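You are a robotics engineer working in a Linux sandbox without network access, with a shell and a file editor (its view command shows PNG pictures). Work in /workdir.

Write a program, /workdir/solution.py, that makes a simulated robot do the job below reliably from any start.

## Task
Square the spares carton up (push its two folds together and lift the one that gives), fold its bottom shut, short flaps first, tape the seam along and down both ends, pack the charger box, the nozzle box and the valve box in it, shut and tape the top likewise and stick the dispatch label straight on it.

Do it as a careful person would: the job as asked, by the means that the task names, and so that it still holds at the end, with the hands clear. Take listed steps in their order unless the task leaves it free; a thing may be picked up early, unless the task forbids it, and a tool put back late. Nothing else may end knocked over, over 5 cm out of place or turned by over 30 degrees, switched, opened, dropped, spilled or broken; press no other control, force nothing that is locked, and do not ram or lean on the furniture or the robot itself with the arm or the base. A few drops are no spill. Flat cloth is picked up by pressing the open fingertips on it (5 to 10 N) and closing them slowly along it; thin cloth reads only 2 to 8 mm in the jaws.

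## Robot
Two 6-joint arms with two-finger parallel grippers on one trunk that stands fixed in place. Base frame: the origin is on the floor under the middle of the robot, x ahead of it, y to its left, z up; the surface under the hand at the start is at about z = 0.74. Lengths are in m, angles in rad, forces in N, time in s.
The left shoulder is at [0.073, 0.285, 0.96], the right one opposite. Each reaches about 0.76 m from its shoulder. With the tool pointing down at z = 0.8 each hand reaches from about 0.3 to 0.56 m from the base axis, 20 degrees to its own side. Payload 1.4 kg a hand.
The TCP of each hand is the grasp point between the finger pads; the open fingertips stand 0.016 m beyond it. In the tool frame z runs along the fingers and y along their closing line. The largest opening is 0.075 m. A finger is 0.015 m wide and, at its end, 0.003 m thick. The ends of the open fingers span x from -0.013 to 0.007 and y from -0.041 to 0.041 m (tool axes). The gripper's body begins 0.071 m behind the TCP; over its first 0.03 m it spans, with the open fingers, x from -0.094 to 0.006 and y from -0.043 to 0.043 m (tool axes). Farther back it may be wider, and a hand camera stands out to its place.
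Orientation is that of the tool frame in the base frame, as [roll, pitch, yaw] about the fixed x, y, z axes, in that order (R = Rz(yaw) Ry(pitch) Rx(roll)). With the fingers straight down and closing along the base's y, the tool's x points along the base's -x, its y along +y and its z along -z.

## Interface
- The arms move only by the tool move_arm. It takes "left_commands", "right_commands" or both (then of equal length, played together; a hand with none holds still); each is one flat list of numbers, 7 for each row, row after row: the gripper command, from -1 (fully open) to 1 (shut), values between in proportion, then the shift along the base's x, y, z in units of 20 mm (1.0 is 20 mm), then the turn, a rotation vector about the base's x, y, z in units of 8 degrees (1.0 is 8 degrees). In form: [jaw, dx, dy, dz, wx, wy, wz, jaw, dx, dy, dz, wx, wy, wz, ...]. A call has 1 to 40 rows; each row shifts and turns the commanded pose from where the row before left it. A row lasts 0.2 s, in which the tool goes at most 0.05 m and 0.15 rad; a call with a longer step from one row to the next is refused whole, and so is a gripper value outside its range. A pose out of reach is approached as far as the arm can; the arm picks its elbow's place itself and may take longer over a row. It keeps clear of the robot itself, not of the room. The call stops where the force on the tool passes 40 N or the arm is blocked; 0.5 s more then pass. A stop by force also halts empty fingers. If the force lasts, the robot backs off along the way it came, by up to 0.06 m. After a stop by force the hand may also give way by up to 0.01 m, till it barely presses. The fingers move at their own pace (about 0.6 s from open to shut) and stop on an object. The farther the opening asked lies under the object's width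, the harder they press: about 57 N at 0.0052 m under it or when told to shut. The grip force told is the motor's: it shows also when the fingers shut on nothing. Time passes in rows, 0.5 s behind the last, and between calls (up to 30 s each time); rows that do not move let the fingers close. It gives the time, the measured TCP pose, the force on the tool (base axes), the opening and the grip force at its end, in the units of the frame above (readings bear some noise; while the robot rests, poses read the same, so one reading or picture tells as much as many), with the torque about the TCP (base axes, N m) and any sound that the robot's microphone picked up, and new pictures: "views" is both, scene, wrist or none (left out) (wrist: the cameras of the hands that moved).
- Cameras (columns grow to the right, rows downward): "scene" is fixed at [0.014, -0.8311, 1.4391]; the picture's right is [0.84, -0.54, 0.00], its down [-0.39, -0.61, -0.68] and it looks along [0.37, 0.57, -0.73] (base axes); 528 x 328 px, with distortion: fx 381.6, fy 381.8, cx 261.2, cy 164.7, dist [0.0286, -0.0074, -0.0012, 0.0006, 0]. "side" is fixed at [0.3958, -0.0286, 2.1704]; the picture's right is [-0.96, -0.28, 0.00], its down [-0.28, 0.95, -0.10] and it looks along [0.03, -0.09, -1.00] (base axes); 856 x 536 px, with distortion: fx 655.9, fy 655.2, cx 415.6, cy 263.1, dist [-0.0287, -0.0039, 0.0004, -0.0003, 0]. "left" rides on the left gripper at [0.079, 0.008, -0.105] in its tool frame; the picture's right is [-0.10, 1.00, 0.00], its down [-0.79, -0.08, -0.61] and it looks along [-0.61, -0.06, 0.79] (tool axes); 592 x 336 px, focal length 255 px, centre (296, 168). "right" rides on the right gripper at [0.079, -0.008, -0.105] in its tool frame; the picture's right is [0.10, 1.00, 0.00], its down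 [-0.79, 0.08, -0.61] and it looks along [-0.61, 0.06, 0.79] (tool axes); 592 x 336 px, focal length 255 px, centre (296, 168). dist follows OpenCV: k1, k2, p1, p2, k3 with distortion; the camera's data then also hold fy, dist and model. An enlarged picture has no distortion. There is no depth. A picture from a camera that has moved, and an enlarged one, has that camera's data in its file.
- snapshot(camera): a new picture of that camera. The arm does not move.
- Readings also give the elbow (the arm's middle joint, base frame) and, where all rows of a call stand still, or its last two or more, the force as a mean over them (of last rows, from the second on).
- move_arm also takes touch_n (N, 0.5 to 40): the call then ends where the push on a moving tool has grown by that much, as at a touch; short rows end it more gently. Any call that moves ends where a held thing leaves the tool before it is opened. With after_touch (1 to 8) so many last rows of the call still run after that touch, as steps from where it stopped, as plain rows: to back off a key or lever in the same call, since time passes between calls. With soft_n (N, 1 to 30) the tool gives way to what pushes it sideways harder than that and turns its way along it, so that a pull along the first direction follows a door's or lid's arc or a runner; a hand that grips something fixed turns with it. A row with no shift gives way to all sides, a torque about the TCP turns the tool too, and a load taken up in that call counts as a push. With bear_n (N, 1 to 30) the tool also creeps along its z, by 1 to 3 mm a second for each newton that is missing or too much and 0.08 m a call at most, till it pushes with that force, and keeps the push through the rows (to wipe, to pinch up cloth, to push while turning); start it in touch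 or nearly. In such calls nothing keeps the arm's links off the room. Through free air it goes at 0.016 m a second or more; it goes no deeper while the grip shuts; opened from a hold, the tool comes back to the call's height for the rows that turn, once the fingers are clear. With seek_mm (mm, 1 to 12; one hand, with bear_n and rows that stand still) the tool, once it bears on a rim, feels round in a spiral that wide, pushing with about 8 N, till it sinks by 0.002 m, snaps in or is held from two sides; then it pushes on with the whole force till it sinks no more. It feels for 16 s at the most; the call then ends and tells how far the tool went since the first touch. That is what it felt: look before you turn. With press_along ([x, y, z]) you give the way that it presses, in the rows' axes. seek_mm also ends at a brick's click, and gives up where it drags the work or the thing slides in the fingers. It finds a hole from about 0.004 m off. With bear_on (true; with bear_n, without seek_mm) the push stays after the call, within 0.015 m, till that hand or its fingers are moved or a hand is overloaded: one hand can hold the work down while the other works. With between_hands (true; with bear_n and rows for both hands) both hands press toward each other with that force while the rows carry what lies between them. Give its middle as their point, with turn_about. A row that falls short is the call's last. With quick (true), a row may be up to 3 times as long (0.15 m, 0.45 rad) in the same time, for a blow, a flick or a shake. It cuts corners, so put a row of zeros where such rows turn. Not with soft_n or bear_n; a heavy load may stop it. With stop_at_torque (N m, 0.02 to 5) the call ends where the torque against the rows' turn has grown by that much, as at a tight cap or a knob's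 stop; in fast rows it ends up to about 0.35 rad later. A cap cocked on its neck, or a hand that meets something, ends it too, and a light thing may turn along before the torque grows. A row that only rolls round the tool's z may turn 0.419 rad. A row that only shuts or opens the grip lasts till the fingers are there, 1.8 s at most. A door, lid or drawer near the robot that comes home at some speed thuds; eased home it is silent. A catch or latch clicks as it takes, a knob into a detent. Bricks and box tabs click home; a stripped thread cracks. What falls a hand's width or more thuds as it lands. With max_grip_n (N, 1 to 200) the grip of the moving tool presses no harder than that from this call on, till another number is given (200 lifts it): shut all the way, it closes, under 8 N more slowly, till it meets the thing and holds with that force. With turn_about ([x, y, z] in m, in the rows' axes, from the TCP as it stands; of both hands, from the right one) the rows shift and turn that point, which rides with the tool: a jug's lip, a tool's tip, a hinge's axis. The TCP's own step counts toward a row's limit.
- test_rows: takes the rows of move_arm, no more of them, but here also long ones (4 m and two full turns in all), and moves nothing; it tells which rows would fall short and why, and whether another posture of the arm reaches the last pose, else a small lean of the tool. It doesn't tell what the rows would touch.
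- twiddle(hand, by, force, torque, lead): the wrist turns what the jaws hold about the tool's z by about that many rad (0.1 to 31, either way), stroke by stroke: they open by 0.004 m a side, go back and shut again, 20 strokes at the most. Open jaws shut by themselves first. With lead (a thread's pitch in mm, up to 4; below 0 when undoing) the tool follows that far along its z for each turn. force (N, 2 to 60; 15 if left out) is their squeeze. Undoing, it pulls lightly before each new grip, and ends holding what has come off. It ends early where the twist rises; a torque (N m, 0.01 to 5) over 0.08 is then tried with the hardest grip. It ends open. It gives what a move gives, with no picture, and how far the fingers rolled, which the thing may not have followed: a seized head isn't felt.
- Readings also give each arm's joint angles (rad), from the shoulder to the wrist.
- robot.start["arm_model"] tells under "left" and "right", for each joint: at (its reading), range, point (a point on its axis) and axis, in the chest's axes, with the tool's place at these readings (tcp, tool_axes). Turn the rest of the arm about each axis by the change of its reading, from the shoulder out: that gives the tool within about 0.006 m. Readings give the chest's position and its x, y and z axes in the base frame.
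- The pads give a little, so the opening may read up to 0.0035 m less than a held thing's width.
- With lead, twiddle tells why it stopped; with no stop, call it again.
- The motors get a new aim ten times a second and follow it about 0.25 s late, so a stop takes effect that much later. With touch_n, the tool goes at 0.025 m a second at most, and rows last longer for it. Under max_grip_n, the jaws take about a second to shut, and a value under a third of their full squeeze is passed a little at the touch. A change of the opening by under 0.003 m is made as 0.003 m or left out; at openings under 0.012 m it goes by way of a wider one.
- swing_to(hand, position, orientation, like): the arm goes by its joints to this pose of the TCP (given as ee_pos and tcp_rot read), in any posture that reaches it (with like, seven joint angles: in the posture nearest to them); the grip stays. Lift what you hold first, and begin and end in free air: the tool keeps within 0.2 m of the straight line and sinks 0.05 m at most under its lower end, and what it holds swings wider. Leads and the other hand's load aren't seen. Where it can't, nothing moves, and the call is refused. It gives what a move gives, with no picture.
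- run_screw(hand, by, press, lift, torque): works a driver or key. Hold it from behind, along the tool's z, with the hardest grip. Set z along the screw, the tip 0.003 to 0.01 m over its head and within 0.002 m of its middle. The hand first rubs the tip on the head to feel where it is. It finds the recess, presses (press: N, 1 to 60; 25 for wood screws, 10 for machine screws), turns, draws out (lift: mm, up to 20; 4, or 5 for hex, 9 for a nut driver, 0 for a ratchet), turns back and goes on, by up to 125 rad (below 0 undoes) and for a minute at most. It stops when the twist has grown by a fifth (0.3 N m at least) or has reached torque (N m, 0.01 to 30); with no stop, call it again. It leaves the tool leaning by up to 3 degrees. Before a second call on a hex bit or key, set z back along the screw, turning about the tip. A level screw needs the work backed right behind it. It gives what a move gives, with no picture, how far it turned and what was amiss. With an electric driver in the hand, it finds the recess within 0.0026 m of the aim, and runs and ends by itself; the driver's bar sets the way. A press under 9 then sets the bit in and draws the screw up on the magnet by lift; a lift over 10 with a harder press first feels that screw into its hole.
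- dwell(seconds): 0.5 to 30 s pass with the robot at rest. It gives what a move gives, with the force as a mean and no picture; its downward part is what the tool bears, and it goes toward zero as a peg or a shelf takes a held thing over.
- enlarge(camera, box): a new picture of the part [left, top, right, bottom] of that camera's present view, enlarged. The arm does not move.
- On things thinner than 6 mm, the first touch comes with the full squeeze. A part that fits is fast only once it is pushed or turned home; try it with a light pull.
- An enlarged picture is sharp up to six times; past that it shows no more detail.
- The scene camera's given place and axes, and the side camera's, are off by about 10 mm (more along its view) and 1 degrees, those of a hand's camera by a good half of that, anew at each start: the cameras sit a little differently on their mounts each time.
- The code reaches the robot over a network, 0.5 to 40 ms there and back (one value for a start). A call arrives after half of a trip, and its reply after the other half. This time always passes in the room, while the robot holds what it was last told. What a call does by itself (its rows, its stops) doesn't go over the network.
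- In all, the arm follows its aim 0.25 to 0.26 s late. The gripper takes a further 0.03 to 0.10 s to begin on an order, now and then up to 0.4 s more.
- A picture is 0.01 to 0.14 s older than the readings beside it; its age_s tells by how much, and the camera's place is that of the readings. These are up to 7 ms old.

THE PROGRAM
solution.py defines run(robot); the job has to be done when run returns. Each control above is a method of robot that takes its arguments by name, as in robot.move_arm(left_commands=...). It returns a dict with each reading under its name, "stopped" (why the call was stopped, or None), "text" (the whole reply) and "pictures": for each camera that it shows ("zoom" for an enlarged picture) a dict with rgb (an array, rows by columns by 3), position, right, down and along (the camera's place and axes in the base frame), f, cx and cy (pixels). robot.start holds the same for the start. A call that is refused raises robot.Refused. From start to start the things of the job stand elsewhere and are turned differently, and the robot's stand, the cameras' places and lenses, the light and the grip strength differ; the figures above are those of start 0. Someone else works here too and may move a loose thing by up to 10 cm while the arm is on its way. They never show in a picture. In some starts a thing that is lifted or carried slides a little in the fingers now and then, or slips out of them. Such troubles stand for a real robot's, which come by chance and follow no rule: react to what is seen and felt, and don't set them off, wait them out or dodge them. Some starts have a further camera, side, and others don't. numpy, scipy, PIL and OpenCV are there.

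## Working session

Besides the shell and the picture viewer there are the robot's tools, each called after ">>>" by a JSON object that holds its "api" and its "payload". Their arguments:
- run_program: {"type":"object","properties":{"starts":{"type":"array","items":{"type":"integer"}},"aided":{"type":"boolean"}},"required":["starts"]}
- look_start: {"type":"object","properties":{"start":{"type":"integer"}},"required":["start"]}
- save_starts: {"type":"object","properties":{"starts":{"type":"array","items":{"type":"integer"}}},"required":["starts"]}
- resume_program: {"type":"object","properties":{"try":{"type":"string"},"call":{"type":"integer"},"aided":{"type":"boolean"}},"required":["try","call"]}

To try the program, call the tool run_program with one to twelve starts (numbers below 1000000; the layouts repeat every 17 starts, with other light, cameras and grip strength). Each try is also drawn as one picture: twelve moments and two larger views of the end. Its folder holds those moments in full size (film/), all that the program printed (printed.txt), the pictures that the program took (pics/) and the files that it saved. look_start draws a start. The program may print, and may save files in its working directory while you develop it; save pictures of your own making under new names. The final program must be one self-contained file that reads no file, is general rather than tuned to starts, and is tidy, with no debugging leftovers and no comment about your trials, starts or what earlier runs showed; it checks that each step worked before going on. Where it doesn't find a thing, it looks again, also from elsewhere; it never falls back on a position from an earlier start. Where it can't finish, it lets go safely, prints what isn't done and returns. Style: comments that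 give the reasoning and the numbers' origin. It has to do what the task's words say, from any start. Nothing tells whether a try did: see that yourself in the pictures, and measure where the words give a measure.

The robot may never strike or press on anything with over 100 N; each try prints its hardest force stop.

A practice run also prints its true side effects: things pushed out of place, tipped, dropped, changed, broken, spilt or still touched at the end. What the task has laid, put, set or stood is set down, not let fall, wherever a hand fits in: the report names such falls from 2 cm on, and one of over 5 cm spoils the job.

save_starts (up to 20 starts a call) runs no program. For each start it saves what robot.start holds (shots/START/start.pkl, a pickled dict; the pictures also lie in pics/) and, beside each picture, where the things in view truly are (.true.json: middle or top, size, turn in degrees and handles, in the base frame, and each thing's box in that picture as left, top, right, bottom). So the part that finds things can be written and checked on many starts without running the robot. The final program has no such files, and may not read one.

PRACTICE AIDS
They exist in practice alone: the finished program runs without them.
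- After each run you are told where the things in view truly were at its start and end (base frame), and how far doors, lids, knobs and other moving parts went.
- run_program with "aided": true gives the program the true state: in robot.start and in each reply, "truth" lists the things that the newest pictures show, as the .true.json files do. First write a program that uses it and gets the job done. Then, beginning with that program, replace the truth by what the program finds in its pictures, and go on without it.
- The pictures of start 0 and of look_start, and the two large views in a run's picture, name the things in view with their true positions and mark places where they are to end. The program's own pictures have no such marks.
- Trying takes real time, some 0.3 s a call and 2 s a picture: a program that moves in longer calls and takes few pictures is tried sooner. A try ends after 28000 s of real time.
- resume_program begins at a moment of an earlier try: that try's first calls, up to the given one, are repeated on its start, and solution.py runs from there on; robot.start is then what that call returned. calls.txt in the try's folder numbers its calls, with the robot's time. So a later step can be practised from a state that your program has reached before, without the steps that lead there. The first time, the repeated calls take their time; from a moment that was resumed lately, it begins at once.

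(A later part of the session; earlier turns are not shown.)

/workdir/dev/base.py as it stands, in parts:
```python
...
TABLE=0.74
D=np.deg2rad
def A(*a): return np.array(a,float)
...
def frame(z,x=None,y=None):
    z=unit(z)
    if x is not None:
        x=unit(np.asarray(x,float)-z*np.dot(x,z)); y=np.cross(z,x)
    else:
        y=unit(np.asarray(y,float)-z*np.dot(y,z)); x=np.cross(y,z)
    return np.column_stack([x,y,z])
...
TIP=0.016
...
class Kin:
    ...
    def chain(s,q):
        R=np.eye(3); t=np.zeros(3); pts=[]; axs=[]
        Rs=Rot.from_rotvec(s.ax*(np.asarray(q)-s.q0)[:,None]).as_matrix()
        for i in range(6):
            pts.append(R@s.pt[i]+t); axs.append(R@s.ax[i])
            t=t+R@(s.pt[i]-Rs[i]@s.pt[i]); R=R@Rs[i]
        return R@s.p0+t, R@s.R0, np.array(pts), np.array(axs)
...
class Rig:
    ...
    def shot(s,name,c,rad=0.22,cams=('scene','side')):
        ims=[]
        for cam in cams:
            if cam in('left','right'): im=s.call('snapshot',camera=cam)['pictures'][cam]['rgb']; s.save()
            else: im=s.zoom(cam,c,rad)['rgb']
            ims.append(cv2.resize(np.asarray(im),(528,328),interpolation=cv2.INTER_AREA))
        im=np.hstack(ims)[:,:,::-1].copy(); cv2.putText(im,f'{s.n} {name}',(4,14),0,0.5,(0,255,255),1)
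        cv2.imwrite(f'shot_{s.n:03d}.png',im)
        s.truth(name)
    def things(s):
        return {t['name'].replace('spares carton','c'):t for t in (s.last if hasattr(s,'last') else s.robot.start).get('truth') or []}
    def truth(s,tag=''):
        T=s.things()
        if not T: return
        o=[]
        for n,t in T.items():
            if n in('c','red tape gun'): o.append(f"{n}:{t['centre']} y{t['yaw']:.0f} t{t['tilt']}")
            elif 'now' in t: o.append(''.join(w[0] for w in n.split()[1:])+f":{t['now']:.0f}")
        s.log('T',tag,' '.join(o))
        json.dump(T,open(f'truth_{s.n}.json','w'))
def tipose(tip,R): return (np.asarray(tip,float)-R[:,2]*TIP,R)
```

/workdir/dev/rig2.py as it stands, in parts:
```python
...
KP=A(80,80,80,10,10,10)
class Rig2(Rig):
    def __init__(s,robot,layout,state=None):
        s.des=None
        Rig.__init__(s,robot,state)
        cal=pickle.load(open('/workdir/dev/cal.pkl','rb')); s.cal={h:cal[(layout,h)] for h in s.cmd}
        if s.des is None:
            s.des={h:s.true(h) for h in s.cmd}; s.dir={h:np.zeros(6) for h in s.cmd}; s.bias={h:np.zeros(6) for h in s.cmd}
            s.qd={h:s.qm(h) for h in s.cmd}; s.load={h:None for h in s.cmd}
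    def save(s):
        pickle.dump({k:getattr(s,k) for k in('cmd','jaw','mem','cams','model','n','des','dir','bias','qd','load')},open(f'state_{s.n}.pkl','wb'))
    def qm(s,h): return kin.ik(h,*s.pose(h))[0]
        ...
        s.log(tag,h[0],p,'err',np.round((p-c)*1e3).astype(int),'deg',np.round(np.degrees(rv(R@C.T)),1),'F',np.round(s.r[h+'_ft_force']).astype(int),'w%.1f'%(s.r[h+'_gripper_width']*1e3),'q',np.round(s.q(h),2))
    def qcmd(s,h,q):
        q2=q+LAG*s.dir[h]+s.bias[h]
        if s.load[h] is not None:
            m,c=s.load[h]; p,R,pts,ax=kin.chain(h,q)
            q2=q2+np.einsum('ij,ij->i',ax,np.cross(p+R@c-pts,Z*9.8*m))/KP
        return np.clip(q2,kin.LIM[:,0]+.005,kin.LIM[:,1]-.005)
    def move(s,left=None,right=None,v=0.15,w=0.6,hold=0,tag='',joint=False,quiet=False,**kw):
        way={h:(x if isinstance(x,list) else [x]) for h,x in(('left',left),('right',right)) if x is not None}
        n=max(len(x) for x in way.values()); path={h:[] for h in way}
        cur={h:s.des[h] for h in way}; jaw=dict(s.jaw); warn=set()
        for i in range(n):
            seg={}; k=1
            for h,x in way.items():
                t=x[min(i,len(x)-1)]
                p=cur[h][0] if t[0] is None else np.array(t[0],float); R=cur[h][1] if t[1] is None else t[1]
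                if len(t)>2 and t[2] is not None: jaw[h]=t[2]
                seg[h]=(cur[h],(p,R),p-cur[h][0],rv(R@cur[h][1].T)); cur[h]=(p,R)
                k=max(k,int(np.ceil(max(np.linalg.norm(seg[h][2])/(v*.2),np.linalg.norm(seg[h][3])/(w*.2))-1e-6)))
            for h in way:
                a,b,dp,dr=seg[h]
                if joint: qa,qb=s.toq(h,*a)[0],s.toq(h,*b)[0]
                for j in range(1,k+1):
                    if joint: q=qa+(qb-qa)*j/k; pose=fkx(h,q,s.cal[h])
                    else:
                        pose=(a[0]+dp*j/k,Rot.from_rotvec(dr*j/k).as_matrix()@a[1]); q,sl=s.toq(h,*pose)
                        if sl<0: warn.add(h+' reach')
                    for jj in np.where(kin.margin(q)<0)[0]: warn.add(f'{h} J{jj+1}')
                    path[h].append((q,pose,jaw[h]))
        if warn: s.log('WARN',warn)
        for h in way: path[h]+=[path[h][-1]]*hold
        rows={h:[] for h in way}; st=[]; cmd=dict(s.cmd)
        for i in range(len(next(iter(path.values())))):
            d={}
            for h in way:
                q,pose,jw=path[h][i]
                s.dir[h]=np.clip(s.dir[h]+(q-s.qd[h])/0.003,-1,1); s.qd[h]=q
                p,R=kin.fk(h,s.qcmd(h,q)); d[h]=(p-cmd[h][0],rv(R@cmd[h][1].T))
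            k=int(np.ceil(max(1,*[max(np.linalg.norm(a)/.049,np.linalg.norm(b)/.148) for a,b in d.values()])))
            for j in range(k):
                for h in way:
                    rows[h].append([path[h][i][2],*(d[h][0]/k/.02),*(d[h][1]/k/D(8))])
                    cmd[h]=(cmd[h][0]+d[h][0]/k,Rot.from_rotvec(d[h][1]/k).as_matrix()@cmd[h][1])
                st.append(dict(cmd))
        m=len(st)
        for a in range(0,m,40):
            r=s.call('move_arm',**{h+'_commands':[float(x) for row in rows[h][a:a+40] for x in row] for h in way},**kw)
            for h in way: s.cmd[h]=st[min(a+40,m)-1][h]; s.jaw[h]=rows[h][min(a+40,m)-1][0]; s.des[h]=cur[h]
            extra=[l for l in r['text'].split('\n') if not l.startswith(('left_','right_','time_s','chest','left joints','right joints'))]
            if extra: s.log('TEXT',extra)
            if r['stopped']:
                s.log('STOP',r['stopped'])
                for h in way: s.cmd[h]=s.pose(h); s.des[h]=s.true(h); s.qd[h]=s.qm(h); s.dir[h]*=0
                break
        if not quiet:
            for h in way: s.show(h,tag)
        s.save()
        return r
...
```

View /workdir/pics/layouts.png

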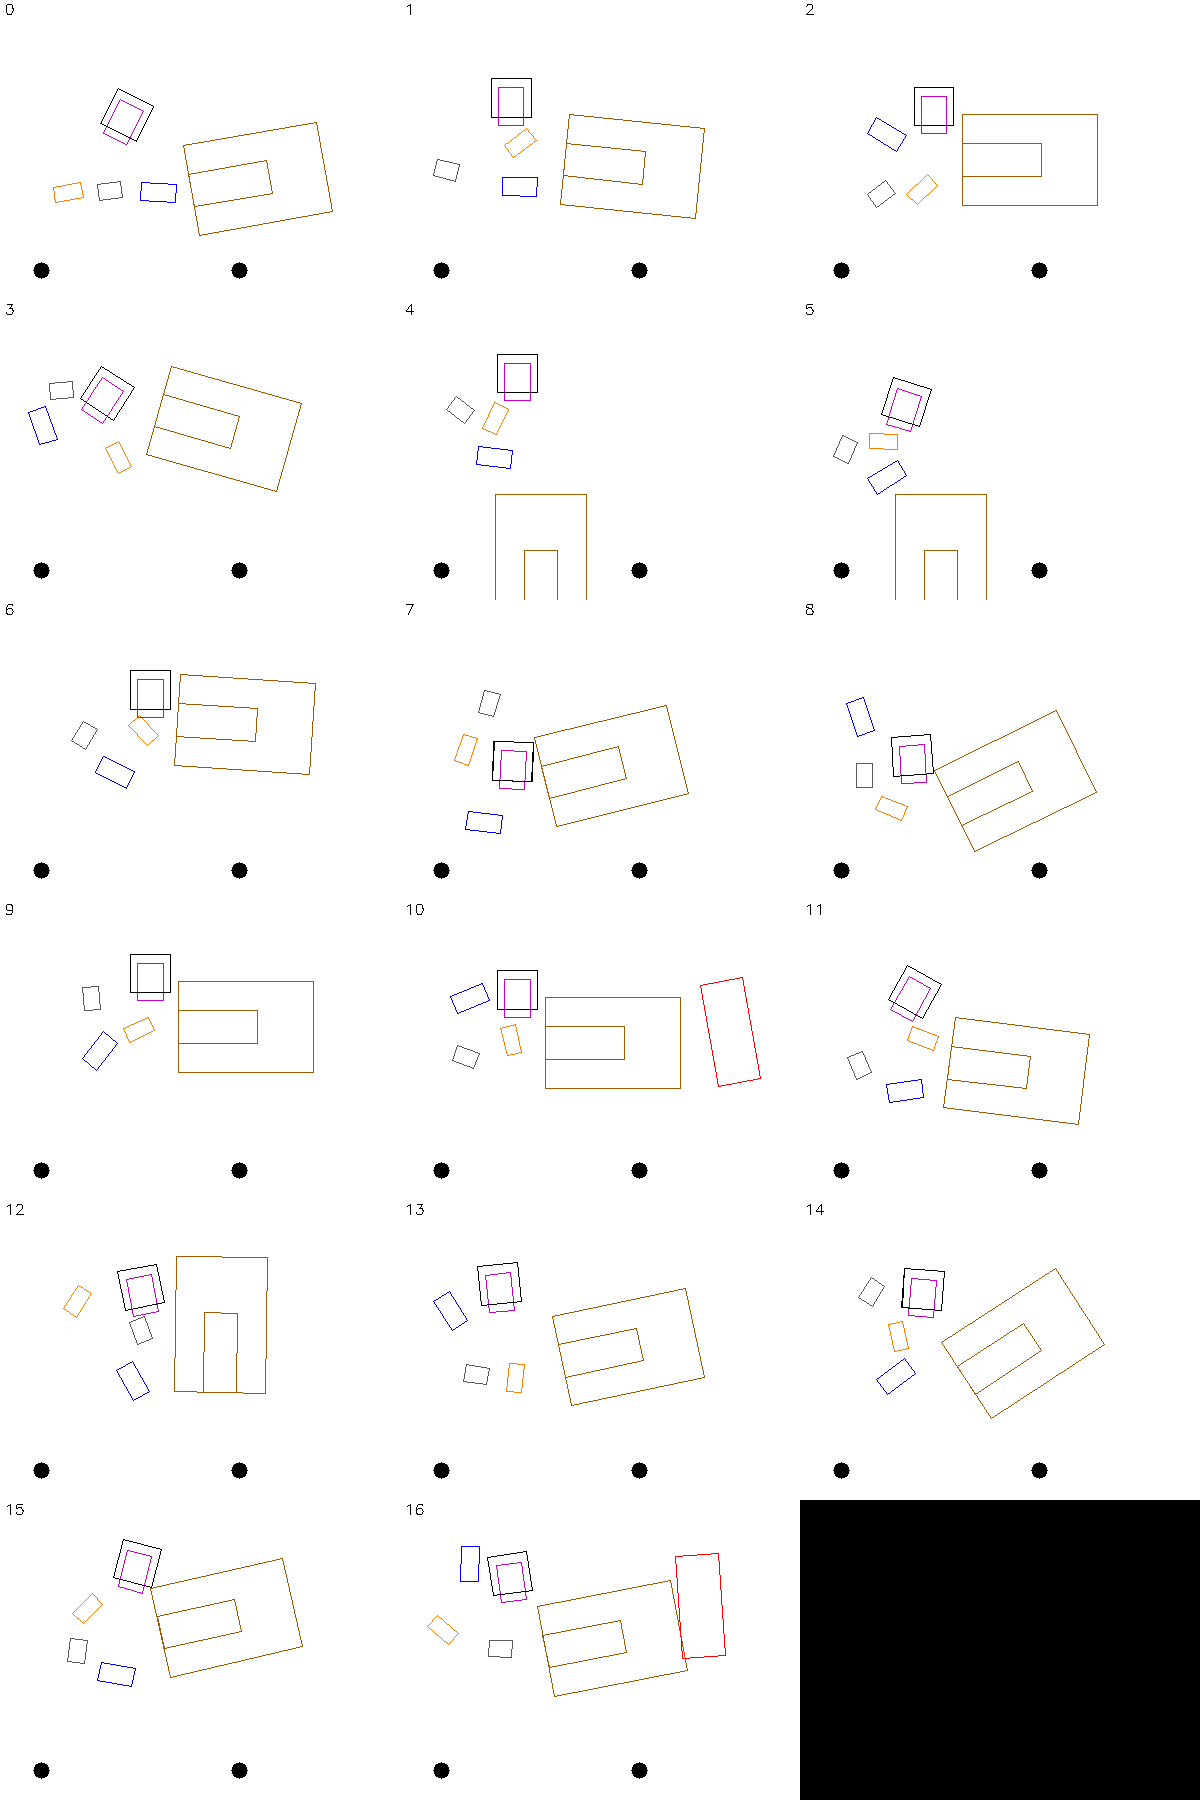

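```bash
cd /workdir; cat > solution.py <<'E'
import sys; sys.path.insert(0,'/workdir/dev')
from rig2 import *
def run(robot):
    g=Rig2(robot,10)
    t=g.things()['c']; a=D(t['yaw']); u=A(np.cos(a),np.sin(a),0); w=np.cross(Z,u); c=np.array(t['centre']); c[2]=TABLE
    g.mem['c']=(c,u,w)
    off=-0.03*w
    P0=c-0.122*u+off; P1=c+0.12*u+off
    RL=frame(u*np.sin(D(25))-Z*np.cos(D(25)),x=-w)
    def RR(al): return frame(-u*np.sin(D(al))-Z*np.cos(D(al)),x=-w)
    def low(tip,al,half=0.0375):
        R=RR(al); y=R[:,1]*np.sign(R[:,1]@u); return (tip-y*half-R[:,2]*TIP,R)
    tl=P0-u*0.012; tr=P1+u*0.185
    g.move(left=(*tipose(tl+Z*0.12,RL),1),right=(*low(tr+Z*0.12,40),-1),joint=True,v=0.2)
    g.move(left=tipose(tl+Z*0.02,RL),right=low(tr+Z*0.02,40),v=0.1)
    g.move(left=tipose(tl-Z*0.006,RL),right=low(tr-Z*0.002,40),v=0.04)
    g.shot('down',c+u*0.08,0.2)
    g.move(left=tipose(tl+u*0.012-Z*0.006,RL),right=low(P1+u*0.15-Z*0.002,40),v=0.03)
    g.shot('push',c+u*0.08,0.2)
    for ths in((5,10,20),(30,40,50),(60,70,80,90)):
        g.move(right=[low(P1+(u*np.cos(D(th))+Z*np.sin(D(th)))*(0.15 if th<25 else 0.14)+u*(0 if th<25 else 0.01),40) for th in ths],v=0.05)
        g.shot('arc%d'%ths[-1],c+u*0.05+Z*0.05,0.2)
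E
```

```text
(no output)
```

>>> {"api": "run_program", "payload": {"starts": [10], "aided": true}}

```text
start 10: the program ran to its end; ended at 15 s after 17 calls; force stops 0; side effects: spares carton right is still touched; spares carton back is still touched; spares carton left is still touched; picture: runs/012_start10/film.png
truly, at the start (base frame, m): spares carton middle [0.445, -0.135, 0.742], turned -90.0 degrees; charger box middle [0.581, 0.213, 0.76], turned -68.0 degrees; spares carton inside top [0.4, -0.135, 0.828], turned -90.0 degrees; nozzle box middle [0.454, 0.089, 0.756], turned -167.0 degrees; valve box middle [0.403, 0.227, 0.758], turned -20.0 degrees; dispatch label middle [0.58, 0.07, 0.815], turned -90.0 degrees; spares carton front bottom flap middle [0.351, -0.135, 0.742], turned to 0.0 degrees (shut 90.0, open 0.0); spares carton left bottom flap middle [0.355, -0.1, 0.749], turned to 0.0 degrees (shut 90.0, open 0.0); spares carton back bottom flap middle [0.351, -0.305, 0.752], turned to 0.0 degrees (shut 90.0, open 0.0); spares carton left wall middle [0.445, -0.1, 0.749], turned to 2.0 degrees (shut 90.0, open 0.0); spares carton back wall middle [0.445, -0.305, 0.752], turned to 178.0 degrees (shut 90.0, open 0.0); spares carton front top flap middle [0.539, -0.135, 0.742], turned to 0.0 degrees (shut 90.0, open 0.0); spares carton left top flap middle [0.535, -0.1, 0.749], turned to 0.0 degrees (shut 90.0, open 0.0); spares carton back top flap middle [0.539, -0.305, 0.752], turned to 0.0 degrees (shut 90.0, open 0.0); label feeder middle [0.606, 0.07, 0.777], turned -90.0 degrees; red tape gun middle [0.479, -0.576, 0.769], turned 10.0 degrees
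truly, at the end (base frame, m): spares carton middle [0.447, -0.112, 0.8], turned -89.0 degrees; charger box middle [0.581, 0.213, 0.76], turned -68.0 degrees; spares carton inside top [0.402, -0.07, 0.876], turned -89.0 degrees; nozzle box middle [0.454, 0.089, 0.756], turned -167.0 degrees; valve box middle [0.403, 0.227, 0.758], turned -20.0 degrees; dispatch label middle [0.58, 0.07, 0.815], turned -90.0 degrees; spares carton right wall middle [0.45, -0.29, 0.902], turned to 2.0 degrees (shut 90.0, open 0.0); spares carton back wall middle [0.449, -0.256, 0.891], turned to 178.0 degrees (shut 90.0, open 0.0); spares carton right bottom flap middle [0.36, -0.291, 0.902], turned to -0.0 degrees (shut 90.0, open 0.0); spares carton back bottom flap middle [0.356, -0.257, 0.891], turned to 0.0 degrees (shut 90.0, open 0.0); spares carton left wall middle [0.447, -0.078, 0.789], turned to 2.0 degrees (shut 90.0, open 0.0); spares carton left bottom flap middle [0.357, -0.079, 0.789], turned to 0.0 degrees (shut 90.0, open 0.0); spares carton right top flap middle [0.54, -0.288, 0.902], turned to -0.0 degrees (shut 90.0, open 0.0); spares carton back top flap middle [0.543, -0.254, 0.891], turned to 0.0 degrees (shut 90.0, open 0.0); spares carton front bottom flap middle [0.354, -0.113, 0.8], turned to 0.0 degrees (shut 90.0, open 0.0); spares carton left top flap middle [0.537, -0.076, 0.789], turned to 0.0 degrees (shut 90.0, open 0.0)
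truly, parts that move: spares carton front bottom flap turns from 90 (shut) to 0 (open) degrees: 0 at the start, 0 to 0 on the way, 0 at the end; spares carton left bottom flap turns from 90 (shut) to 0 (open) degrees: 0 at the start, 0 to 0 on the way, 0 at the end; spares carton back bottom flap turns from 90 (shut) to 0 (open) degrees: 0 at the start, 0 to 0 on the way, 0 at the end; spares carton left wall turns from 90 (shut) to 0 (open) degrees: 2 at the start, 2 to 2 on the way, 2 at the end; spares carton back wall turns from 90 (shut) to 0 (open) degrees: 178 at the start, 178 to 178 on the way, 178 at the end; spares carton front top flap turns from 90 (shut) to 0 (open) degrees: 0 at the start, 0 to 0 on the way, 0 at the end; spares carton left top flap turns from 90 (shut) to 0 (open) degrees: 0 at the start, 0 to 0 on the way, 0 at the end; spares carton back top flap turns from 90 (shut) to 0 (open) degrees: 0 at the start, 0 to 0 on the way, 0 at the end
```

```bash
cd /workdir; dev/l 1
```

```text
/workdir/runs/012_start10 5
[0 0s] WARN {'right J4'}
[1 3s]  l [0.415 0.005 0.877] err [ 0 -1  2] deg [-0.3 -0.2 -0.1] F [-6  2 -1] w0.0 q [0.52 0.7  1.34 0.83 1.17 0.51]
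[1 3s]  r [ 0.426 -0.43   0.892] err [11 -8 -4] deg [-2.3 -3.2  0.1] F [-2  3  0] w74.9 q [-0.53  0.91  1.02  1.51  1.   -0.64]
[2 5s]  l [0.412 0.005 0.776] err [-3 -1  1] deg [-0.   0.7  0.2] F [0 1 2] w0.0 q [0.52 0.86 1.48 0.54 1.17 0.52]
[2 5s]  r [ 0.414 -0.422  0.798] err [-1  0  1] deg [ 0.1 -0.7  0.2] F [0 0 2] w74.9 q [-0.53  1.03  1.21  1.26  0.99 -0.65]
[3 6s]  l [0.415 0.003 0.753] err [ 0 -2  5] deg [-0.5 -0.   0.2] F [1 1 2] w0.0 q [0.52 0.91 1.5  0.46 1.17 0.52]
[3 6s]  r [ 0.415 -0.423  0.78 ] err [ 0 -1  6] deg [-0.2 -1.2  0.2] F [-1  0  4] w74.9 q [-0.53  1.05  1.23  1.21  0.99 -0.65]
[5 6s] T down c:[0.445, -0.135, 0.742] y-90 t0 lw:2 bw:178 lbf:0 bbf:0 fbf:0 ltf:0 btf:0 red tape gun:[0.479, -0.576, 0.769] y10 t0 ftf:0
[6 8s]  l [ 0.416 -0.003  0.751] err [1 3 3] deg [0.2 0.1 0.7] F [-4  4  2] w0.0 q [0.54 0.93 1.47 0.47 1.19 0.55]
[6 8s]  r [ 0.418 -0.399  0.78 ] err [  3 -12   6] deg [-1.6 -1.1 -1. ] F [ 4 -8  3] w74.9 q [-0.48  0.99  1.34  1.1   0.99 -0.55]
[8 8s] T push c:[0.446, -0.131, 0.742] y-90 t0 lw:2 bw:178 lbf:0 bbf:0 fbf:0 ltf:0 btf:0 ftf:0 red tape gun:[0.479, -0.576, 0.769] y10 t0
[9 10s]  r [ 0.418 -0.387  0.819] err [  3 -10  -9] deg [-1.6 -0.8 -0.3] F [ 3 -4 -2] w74.9 q [-0.45  0.9   1.35  1.18  0.99 -0.54]
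[11 10s] T arc20 c:[0.446, -0.128, 0.755] y-90 t6 lw:2 bw:178 lbf:0 bbf:0 fbf:0 ltf:0 btf:0 ftf:0 red tape gun:[0.479, -0.576, 0.769] y10 t0
[12 12s]  r [ 0.415 -0.341  0.877] err [ 0 -4 -6] deg [-0.9  0.4 -0.1] F [ 6 -5  0] w74.9 q [-0.35  0.73  1.4   1.25  0.95 -0.43]
[14 12s] T arc50 c:[0.446, -0.123, 0.78] y-90 t19 bw:178 bbf:0 lw:2 lbf:0 fbf:0 btf:0 ltf:0 ftf:0 red tape gun:[0.479, -0.576, 0.769] y10 t0
[15 15s]  r [ 0.422 -0.291  0.918] err [  7 -44   2] deg [-7.3 -3.7 -2.1] F [  3 -18   9] w74.9 q [-0.21  0.52  1.52  1.12  1.   -0.19]
[17 15s] T arc90 c:[0.447, -0.112, 0.8] y-89 t29 bw:178 rbf:-0 bbf:0 lw:2 lbf:0 rtf:-0 btf:0 fbf:0 ltf:0 ftf:0
```

View /workdir/pics/sheet.png

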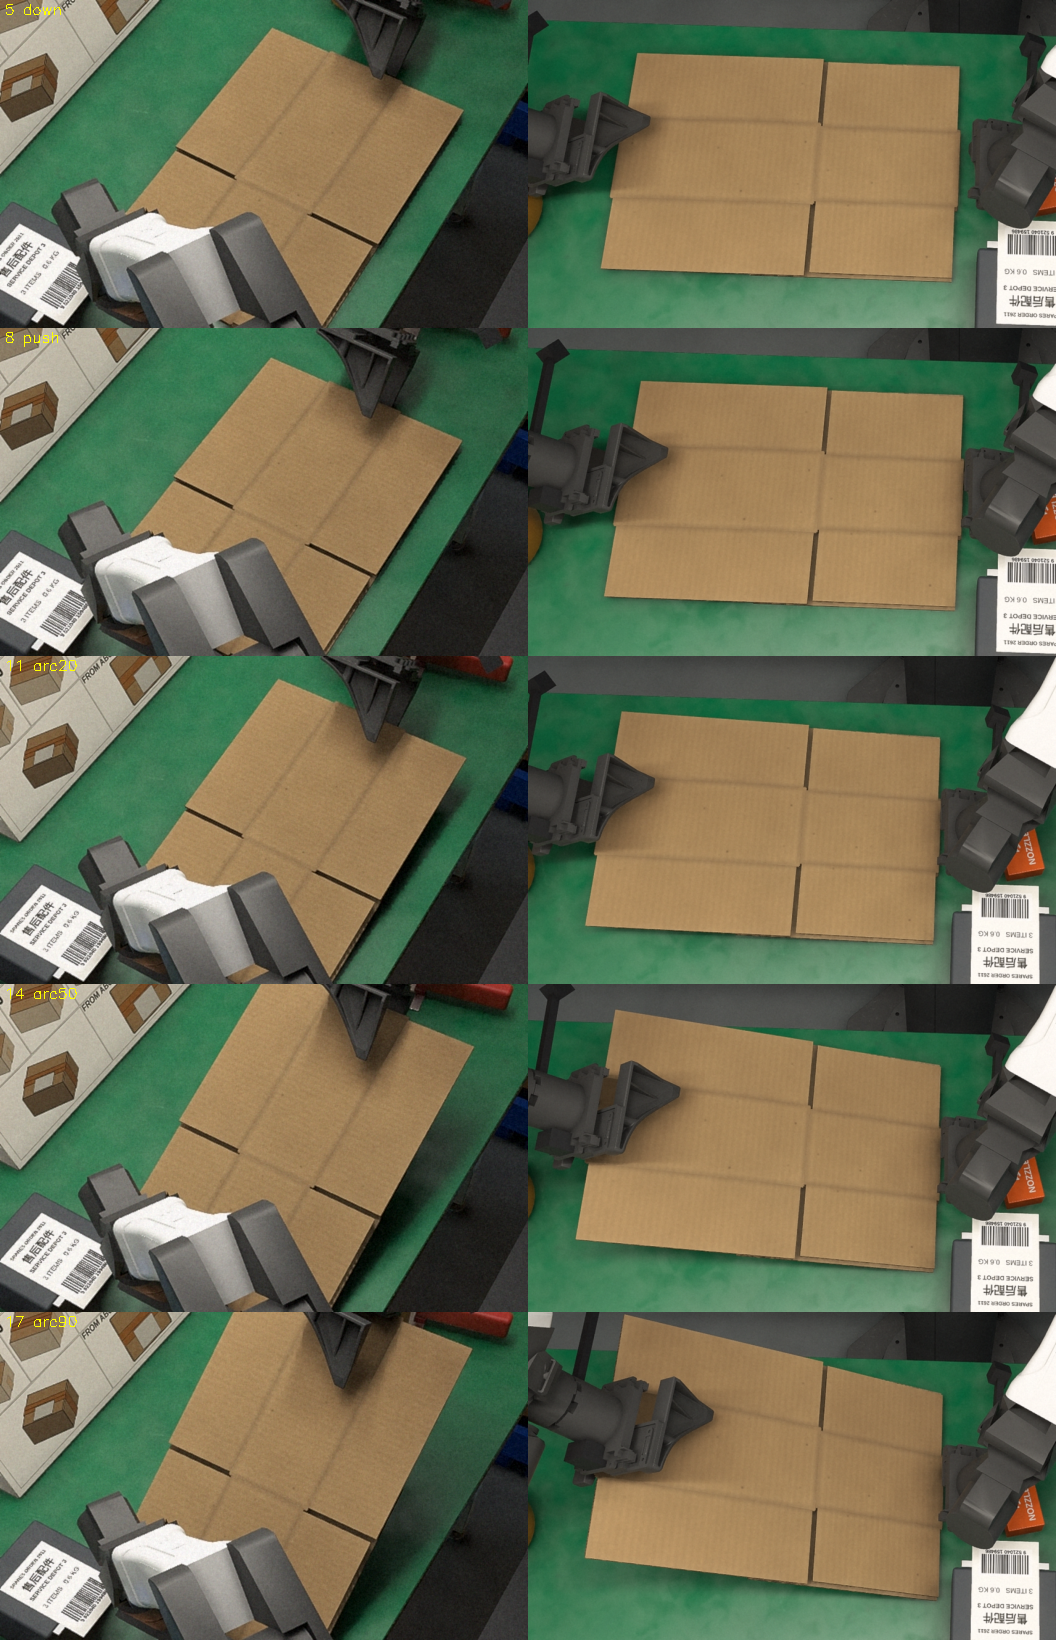

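```bash
cd /workdir; python3 - <<'E'
import re
s=open('dev/rig2.py').read()
s=s.replace("""        return np.clip(q2,kin.LIM""","""        if F is not None and F.any():
            p,R,pts,ax=kin.chain(h,q); q2=q2+np.einsum('ij,ij->i',ax,np.cross(p+R@s.fpt[h]-pts,F))/KP
        return np.clip(q2,kin.LIM""")
s=s.replace("def qcmd(s,h,q):","def qcmd(s,h,q,F=None):")
s=s.replace("        s.des=None\n","        s.des=None; s.F={h:np.zeros(3) for h in('left','right')}; s.fpt={h:A(0,0,TIP) for h in s.F}\n")
s=s.replace("'qd','load')","'qd','load','F','fpt')")
s=s.replace("jaw=dict(s.jaw); warn=set()","jaw=dict(s.jaw); warn=set(); F0=dict(s.F); F1=dict(s.F)")
s=s.replace("""                seg[h]=(cur[h],(p,R),p-cur""","""                F0[h]=F1[h]
                if len(t)>3 and t[3] is not None: F1[h]=np.array(t[3],float); k=max(k,int(np.linalg.norm(F1[h]-F0[h])/4))
                seg[h]=(cur[h],(p,R),p-cur""")
s=s.replace("path[h].append((q,pose,jaw[h]))","path[h].append((q,pose,jaw[h],F0[h]+(F1[h]-F0[h])*j/k))")
s=s.replace("q,pose,jw=path[h][i]","q,pose,jw,s.F[h]=path[h][i]").replace("s.qcmd(h,q))","s.qcmd(h,q,s.F[h]))")
s=s.replace("s.qd[h]=s.qm(h); s.dir[h]*=0","s.qd[h]=s.qm(h); s.dir[h]*=0; s.F[h]=np.zeros(3)")
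open('dev/rig2.py','w').write(s)
s=open('dev/base.py').read()
s=s.replace("cv2.resize(np.asarray(im),(528,328)","cv2.resize(np.asarray(im),(400,248)")
open('dev/base.py','w').write(s)
E
cat dev/sheet.py
cat > solution.py <<'E'
import sys; sys.path.insert(0,'/workdir/dev')
from rig2 import *
def run(robot):
    g=Rig2(robot,10,'/workdir/runs/012_start10/state_8.pkl')
    c,u,w=g.mem['c']
    off=-0.03*w
    P0=c-0.122*u+off; P1=c+0.12*u+off
    RL=frame(u*np.sin(D(25))-Z*np.cos(D(25)),x=-w)
    def RR(al): return frame(-u*np.sin(D(al))-Z*np.cos(D(al)),x=-w)
    def low(tip,al,half=0.0375):
        R=RR(al); y=R[:,1]*np.sign(R[:,1]@u); return (tip-y*half-R[:,2]*TIP,R)
    y=RR(40)[:,1]; g.fpt['right']=A(0,0.0375*np.sign(y@u),0.01)
    for F in(12,18,24,30,36):
        g.move(left=(*tipose(P0-u*0.004-Z*0.002,RL),None,u*F-Z*3),right=(*low(P1+u*0.16+Z*0.02,40),None,-u*F+Z*F*0.05),v=0.03,hold=2)
        g.shot('F%d'%F,c+u*0.08,0.22,('scene',))
        if abs(g.things().get('c left wall',{'now':2})['now']-2)>5: break
E
```

```text
import sys,glob,cv2,numpy as np
d=sys.argv[1] if len(sys.argv)>1 and sys.argv[1]!='-' else sorted(glob.glob('/workdir/runs/*'))[-1]
cols=int(sys.argv[2]) if len(sys.argv)>2 else 2
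fs=sorted(glob.glob(d+'/shot_*.png'))
if len(sys.argv)>3: fs=fs[int(sys.argv[3]):int(sys.argv[4])]
ims=[cv2.imread(f) for f in fs]
if ims:
    w=max(i.shape[1] for i in ims); h=max(i.shape[0] for i in ims)
    ims=[np.pad(i,((0,h-i.shape[0]),(0,w-i.shape[1]),(0,0))) for i in ims]
    while len(ims)%cols: ims.append(np.zeros_like(ims[0]))
    im=np.vstack([np.hstack(ims[i:i+cols]) for i in range(0,len(ims),cols)])
    if im.shape[1]>1600: im=cv2.resize(im,None,fx=1600/im.shape[1],fy=1600/im.shape[1],interpolation=cv2.INTER_AREA)
    cv2.imwrite('/workdir/pics/sheet.png',im)
print(d,len(fs))
```

>>> {"api": "resume_program", "payload": {"try": "runs/012_start10", "call": 8, "aided": true}}

```text
start 10: the program ran to its end; ended at 15 s after 10 calls; force stops 0; side effects: spares carton is still touched; spares carton right is still touched; spares carton back is still touched; spares carton left is still touched; picture: runs/013_start10/film.png
truly, at the start (base frame, m): spares carton middle [0.445, -0.135, 0.742], turned -90.0 degrees; charger box middle [0.581, 0.213, 0.76], turned -68.0 degrees; spares carton inside top [0.4, -0.135, 0.828], turned -90.0 degrees; nozzle box middle [0.454, 0.089, 0.756], turned -167.0 degrees; valve box middle [0.403, 0.227, 0.758], turned -20.0 degrees; dispatch label middle [0.58, 0.07, 0.815], turned -90.0 degrees; spares carton front bottom flap middle [0.351, -0.135, 0.742], turned to 0.0 degrees (shut 90.0, open 0.0); spares carton left bottom flap middle [0.355, -0.1, 0.749], turned to 0.0 degrees (shut 90.0, open 0.0); spares carton back bottom flap middle [0.351, -0.305, 0.752], turned to 0.0 degrees (shut 90.0, open 0.0); spares carton left wall middle [0.445, -0.1, 0.749], turned to 2.0 degrees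 (shut 90.0, open 0.0); spares carton back wall middle [0.445, -0.305, 0.752], turned to 178.0 degrees (shut 90.0, open 0.0); spares carton front top flap middle [0.539, -0.135, 0.742], turned to 0.0 degrees (shut 90.0, open 0.0); spares carton left top flap middle [0.535, -0.1, 0.749], turned to 0.0 degrees (shut 90.0, open 0.0); spares carton back top flap middle [0.539, -0.305, 0.752], turned to 0.0 degrees (shut 90.0, open 0.0); label feeder middle [0.606, 0.07, 0.777], turned -90.0 degrees; red tape gun middle [0.479, -0.576, 0.769], turned 10.0 degrees
truly, at the end (base frame, m): spares carton middle [0.44, -0.149, 0.769], turned -92.0 degrees; charger box middle [0.581, 0.213, 0.76], turned -68.0 degrees; spares carton inside top [0.399, -0.129, 0.856], turned -92.0 degrees; nozzle box middle [0.454, 0.089, 0.756], turned -167.0 degrees; valve box middle [0.403, 0.227, 0.758], turned -20.0 degrees; dispatch label middle [0.58, 0.07, 0.815], turned -90.0 degrees; spares carton right wall middle [0.434, -0.349, 0.815], turned to 2.0 degrees (shut 90.0, open 0.0); spares carton right bottom flap middle [0.345, -0.345, 0.819], turned to -0.0 degrees (shut 90.0, open 0.0); spares carton back wall middle [0.436, -0.313, 0.815], turned to 178.0 degrees (shut 90.0, open 0.0); spares carton back bottom flap middle [0.342, -0.309, 0.818], turned to 0.0 degrees (shut 90.0, open 0.0); spares carton left wall middle [0.441, -0.113, 0.768], turned to 2.0 degrees (shut 90.0, open 0.0); spares carton left bottom flap middle [0.351, -0.11, 0.772], turned to 0.0 degrees (shut 90.0, open 0.0); spares carton back top flap middle [0.529, -0.316, 0.811], turned to 0.0 degrees (shut 90.0, open 0.0); spares carton front bottom flap middle [0.346, -0.146, 0.773], turned to 0.0 degrees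 (shut 90.0, open 0.0); spares carton left top flap middle [0.531, -0.116, 0.766], turned to -1.5 degrees (shut 90.0, open 0.0); spares carton front top flap middle [0.533, -0.152, 0.767], turned to 1.9 degrees (shut 90.0, open 0.0)
truly, parts that move: spares carton front bottom flap turns from 90 (shut) to 0 (open) degrees: 0 at the start, 0 to 0 on the way, 0 at the end; spares carton left bottom flap turns from 90 (shut) to 0 (open) degrees: 0 at the start, 0 to 0 on the way, 0 at the end; spares carton back bottom flap turns from 90 (shut) to 0 (open) degrees: 0 at the start, 0 to 0 on the way, 0 at the end; spares carton left wall turns from 90 (shut) to 0 (open) degrees: 2 at the start, 2 to 2 on the way, 2 at the end; spares carton back wall turns from 90 (shut) to 0 (open) degrees: 178 at the start, 178 to 178 on the way, 178 at the end; spares carton front top flap turns from 90 (shut) to 0 (open) degrees: 0 at the start, 0 to 2.4 on the way, 1.9 at the end; spares carton left top flap turns from 90 (shut) to 0 (open) degrees: 0 at the start, -2 to 0 on the way, -1.5 at the end; spares carton back top flap turns from 90 (shut) to 0 (open) degrees: 0 at the start, 0 to 0 on the way, 0 at the end
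```

```bash
cd /workdir; dev/l 3
```

```text
/workdir/runs/013_start10 5
[9 10s]  l [ 0.414 -0.026  0.758] err [ -1 -23   6] deg [-4.6 -1.5 -2.1] F [ 2  4 -1] w0.0 q [0.56 0.92 1.47 0.41 1.13 0.54]
[9 10s]  r [ 0.406 -0.363  0.814] err [-9 33 18] deg [ 8.3  4.2 -1.7] F [-3 -3 -1] w74.9 q [-0.45  0.98  1.32  1.29  0.87 -0.57]
[10 10s] T F12 c:[0.441, -0.151, 0.765] y-91 t10 bw:178 bbf:0 lw:2 lbf:0 btf:0 fbf:0 ltf:-0 ftf:0 red tape gun:[0.479, -0.576, 0.769] y10 t0
[11 11s]  l [ 0.414 -0.027  0.759] err [ -1 -25   6] deg [-5.  -1.6 -2. ] F [ 1 11 -1] w0.0 q [0.56 0.92 1.47 0.4  1.12 0.55]
[11 11s]  r [ 0.407 -0.36   0.82 ] err [-8 36 24] deg [ 9.5  4.6 -2. ] F [ -2 -10   1] w74.9 q [-0.45  0.98  1.31  1.32  0.85 -0.56]
[12 11s] T F18 c:[0.441, -0.151, 0.766] y-91 t11 bw:178 bbf:0 lw:2 lbf:0 btf:0 fbf:0 ltf:-1 ftf:1 red tape gun:[0.479, -0.576, 0.769] y10 t0
[13 12s]  l [ 0.415 -0.029  0.759] err [  0 -26   7] deg [-5.2 -1.8 -2.1] F [ 3 14 -1] w0.0 q [0.56 0.92 1.47 0.4  1.12 0.55]
[13 12s]  r [ 0.406 -0.357  0.823] err [-9 39 27] deg [10.4  5.2 -2.5] F [ -1 -18   1] w74.9 q [-0.45  0.98  1.31  1.34  0.84 -0.56]
[14 12s] T F24 c:[0.441, -0.15, 0.767] y-91 t11 bw:178 bbf:0 lw:2 lbf:0 btf:0 fbf:0 ltf:-2 ftf:2 red tape gun:[0.479, -0.576, 0.769] y10 t0
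[15 13s]  l [ 0.415 -0.03   0.76 ] err [  0 -28   7] deg [-5.4 -1.9 -2. ] F [ 4 21  0] w0.0 q [0.57 0.92 1.47 0.39 1.12 0.55]
[15 13s]  r [ 0.405 -0.353  0.832] err [-10  43  36] deg [12.1  6.1 -3.2] F [ -1 -25   2] w74.9 q [-0.45  0.98  1.31  1.37  0.81 -0.56]
[16 13s] T F30 c:[0.44, -0.149, 0.769] y-91 t12 bw:178 bbf:0 lw:2 lbf:0 btf:0 fbf:0 ltf:-2 ftf:2 red tape gun:[0.479, -0.576, 0.769] y10 t0
[17 15s] TEXT ['stops so far: 1', 'stopped in row 3 (left hand): the arm was blocked (hand on something outside); the commanded pose is now the measured one']
[17 15s] STOP stopped in row 3 (left hand): the arm was blocked (hand on something outside); the commanded pose is now the measured one
[17 15s]  l [ 0.414 -0.023  0.757] err [0 0 0] deg [0. 0. 0.] F [1 2 0] w0.0 q [0.56 0.93 1.47 0.41 1.13 0.54]
[17 15s]  r [ 0.403 -0.358  0.834] err [0 0 0] deg [0. 0. 0.] F [ 0 -2  0] w74.9 q [-0.46  0.97  1.31  1.37  0.82 -0.57]
[18 15s] T F36 c:[0.44, -0.149, 0.769] y-92 t12 bw:178 bbf:0 lw:2 lbf:0 btf:0 fbf:0 ltf:-2 ftf:2 red tape gun:[0.479, -0.576, 0.769] y10 t0
```

View /workdir/pics/sheet.png

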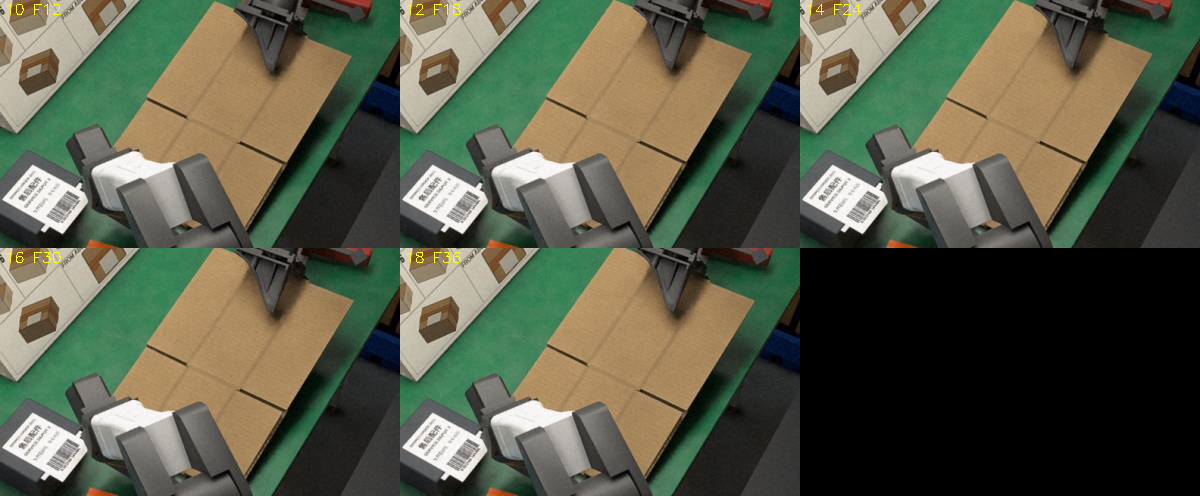

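```bash
cd /workdir; sed -i "s/{t\['now'\]:.0f}/{t['now']:.1f}/" dev/base.py
cat > solution.py <<'E'
import sys; sys.path.insert(0,'/workdir/dev')
from rig2 import *
def run(robot):
    g=Rig2(robot,10)
    t=g.things()['c']; a=D(t['yaw']); u=A(np.cos(a),np.sin(a),0); w=np.cross(Z,u); c=np.array(t['centre']); c[2]=TABLE
    g.mem['c']=(c,u,w)
    off=-0.02*w
    P0=c-0.122*u+off; P1=c+0.12*u+off
    RL=frame(u*np.sin(D(-8))-Z*np.cos(D(8)),x=-w)
    RR=frame(-u*np.sin(D(8))-Z*np.cos(D(8)),x=-w)
    tl=P0-u*0.015; tr=P1+u*0.19
    g.move(left=(*tipose(tl+Z*0.12,RL),1),right=(*tipose(tr+Z*0.12,RR),1),joint=True,v=0.2)
    g.move(left=tipose(tl+Z*0.02,RL),right=tipose(tr+Z*0.02,RR),v=0.1)
    g.move(left=tipose(tl-Z*0.006,RL),right=tipose(tr-Z*0.002,RR),v=0.04)
    g.shot('down',c+u*0.08,0.2,('scene',))
    for F in(6,12,18,24,29):
        g.move(left=(*tipose(P0-u*0.004-Z*0.006,RL),None,u*F-Z*3),right=(*tipose(P1+u*0.176+Z*0.002,RR),None,-u*F),v=0.03,hold=2)
        g.shot('F%d'%F,c+u*0.08,0.22,('scene',))
        if abs(g.things().get('c left wall',{'now':2})['now']-2)>5: break
    for z in(0.01,0.02,0.04):
        g.move(right=tipose(P1+u*0.174+Z*z,RR),v=0.03,hold=2)
        g.shot('z%.2f'%z,c+u*0.08,0.22,('scene',))
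E
```

```text
(no output)
```

>>> {"api": "run_program", "payload": {"starts": [10], "aided": true}}

```text
start 10: the program ran to its end; ended at 22 s after 20 calls; force stops 0; side effects: spares carton right is still touched; spares carton left is still touched; picture: runs/014_start10/film.png
truly, at the start (base frame, m): spares carton middle [0.445, -0.135, 0.742], turned -90.0 degrees; charger box middle [0.581, 0.213, 0.76], turned -68.0 degrees; spares carton inside top [0.4, -0.135, 0.828], turned -90.0 degrees; nozzle box middle [0.454, 0.089, 0.756], turned -167.0 degrees; valve box middle [0.403, 0.227, 0.758], turned -20.0 degrees; dispatch label middle [0.58, 0.07, 0.815], turned -90.0 degrees; spares carton front bottom flap middle [0.351, -0.135, 0.742], turned to 0.0 degrees (shut 90.0, open 0.0); spares carton left bottom flap middle [0.355, -0.1, 0.749], turned to 0.0 degrees (shut 90.0, open 0.0); spares carton back bottom flap middle [0.351, -0.305, 0.752], turned to 0.0 degrees (shut 90.0, open 0.0); spares carton left wall middle [0.445, -0.1, 0.749], turned to 2.0 degrees (shut 90.0, open 0.0); spares carton back wall middle [0.445, -0.305, 0.752], turned to 178.0 degrees (shut 90.0, open 0.0); spares carton front top flap middle [0.539, -0.135, 0.742], turned to 0.0 degrees (shut 90.0, open 0.0); spares carton left top flap middle [0.535, -0.1, 0.749], turned to 0.0 degrees (shut 90.0, open 0.0); spares carton back top flap middle [0.539, -0.305, 0.752], turned to 0.0 degrees (shut 90.0, open 0.0); label feeder middle [0.606, 0.07, 0.777], turned -90.0 degrees; red tape gun middle [0.479, -0.576, 0.769], turned 10.0 degrees
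truly, at the end (base frame, m): spares carton middle [0.446, -0.138, 0.752], turned -91.0 degrees; charger box middle [0.581, 0.213, 0.76], turned -68.0 degrees; spares carton inside top [0.403, -0.132, 0.839], turned -91.0 degrees; nozzle box middle [0.454, 0.089, 0.756], turned -167.0 degrees; valve box middle [0.403, 0.227, 0.758], turned -20.0 degrees; dispatch label middle [0.58, 0.07, 0.815], turned -90.0 degrees; spares carton left wall middle [0.447, -0.103, 0.757], turned to 2.0 degrees (shut 90.0, open 0.0); spares carton right wall middle [0.442, -0.343, 0.766], turned to 2.0 degrees (shut 90.0, open 0.0); spares carton right bottom flap middle [0.352, -0.341, 0.768], turned to -0.0 degrees (shut 90.0, open 0.0); spares carton left bottom flap middle [0.357, -0.101, 0.759], turned to 0.0 degrees (shut 90.0, open 0.0); spares carton back wall middle [0.442, -0.307, 0.771], turned to 178.0 degrees (shut 90.0, open 0.0); spares carton left top flap middle [0.536, -0.105, 0.754], turned to 0.0 degrees (shut 90.0, open 0.0); spares carton back bottom flap middle [0.349, -0.305, 0.773], turned to 0.0 degrees (shut 90.0, open 0.0); spares carton front bottom flap middle [0.352, -0.136, 0.754], turned to 0.0 degrees (shut 90.0, open 0.0); red tape gun middle [0.479, -0.576, 0.769], turned 10.0 degrees; spares carton front top flap middle [0.539, -0.14, 0.749], turned to 0.1 degrees (shut 90.0, open 0.0)
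truly, parts that move: spares carton front bottom flap turns from 90 (shut) to 0 (open) degrees: 0 at the start, 0 to 0 on the way, 0 at the end; spares carton left bottom flap turns from 90 (shut) to 0 (open) degrees: 0 at the start, 0 to 0 on the way, 0 at the end; spares carton back bottom flap turns from 90 (shut) to 0 (open) degrees: 0 at the start, 0 to 0 on the way, 0 at the end; spares carton left wall turns from 90 (shut) to 0 (open) degrees: 2 at the start, 2 to 2 on the way, 2 at the end; spares carton back wall turns from 90 (shut) to 0 (open) degrees: 178 at the start, 178 to 178 on the way, 178 at the end; spares carton front top flap turns from 90 (shut) to 0 (open) degrees: 0 at the start, 0 to 0.1 on the way, 0.1 at the end; spares carton left top flap turns from 90 (shut) to 0 (open) degrees: 0 at the start, 0 to 0 on the way, 0 at the end; spares carton back top flap turns from 90 (shut) to 0 (open) degrees: 0 at the start, 0 to 0 on the way, 0 at the end
```

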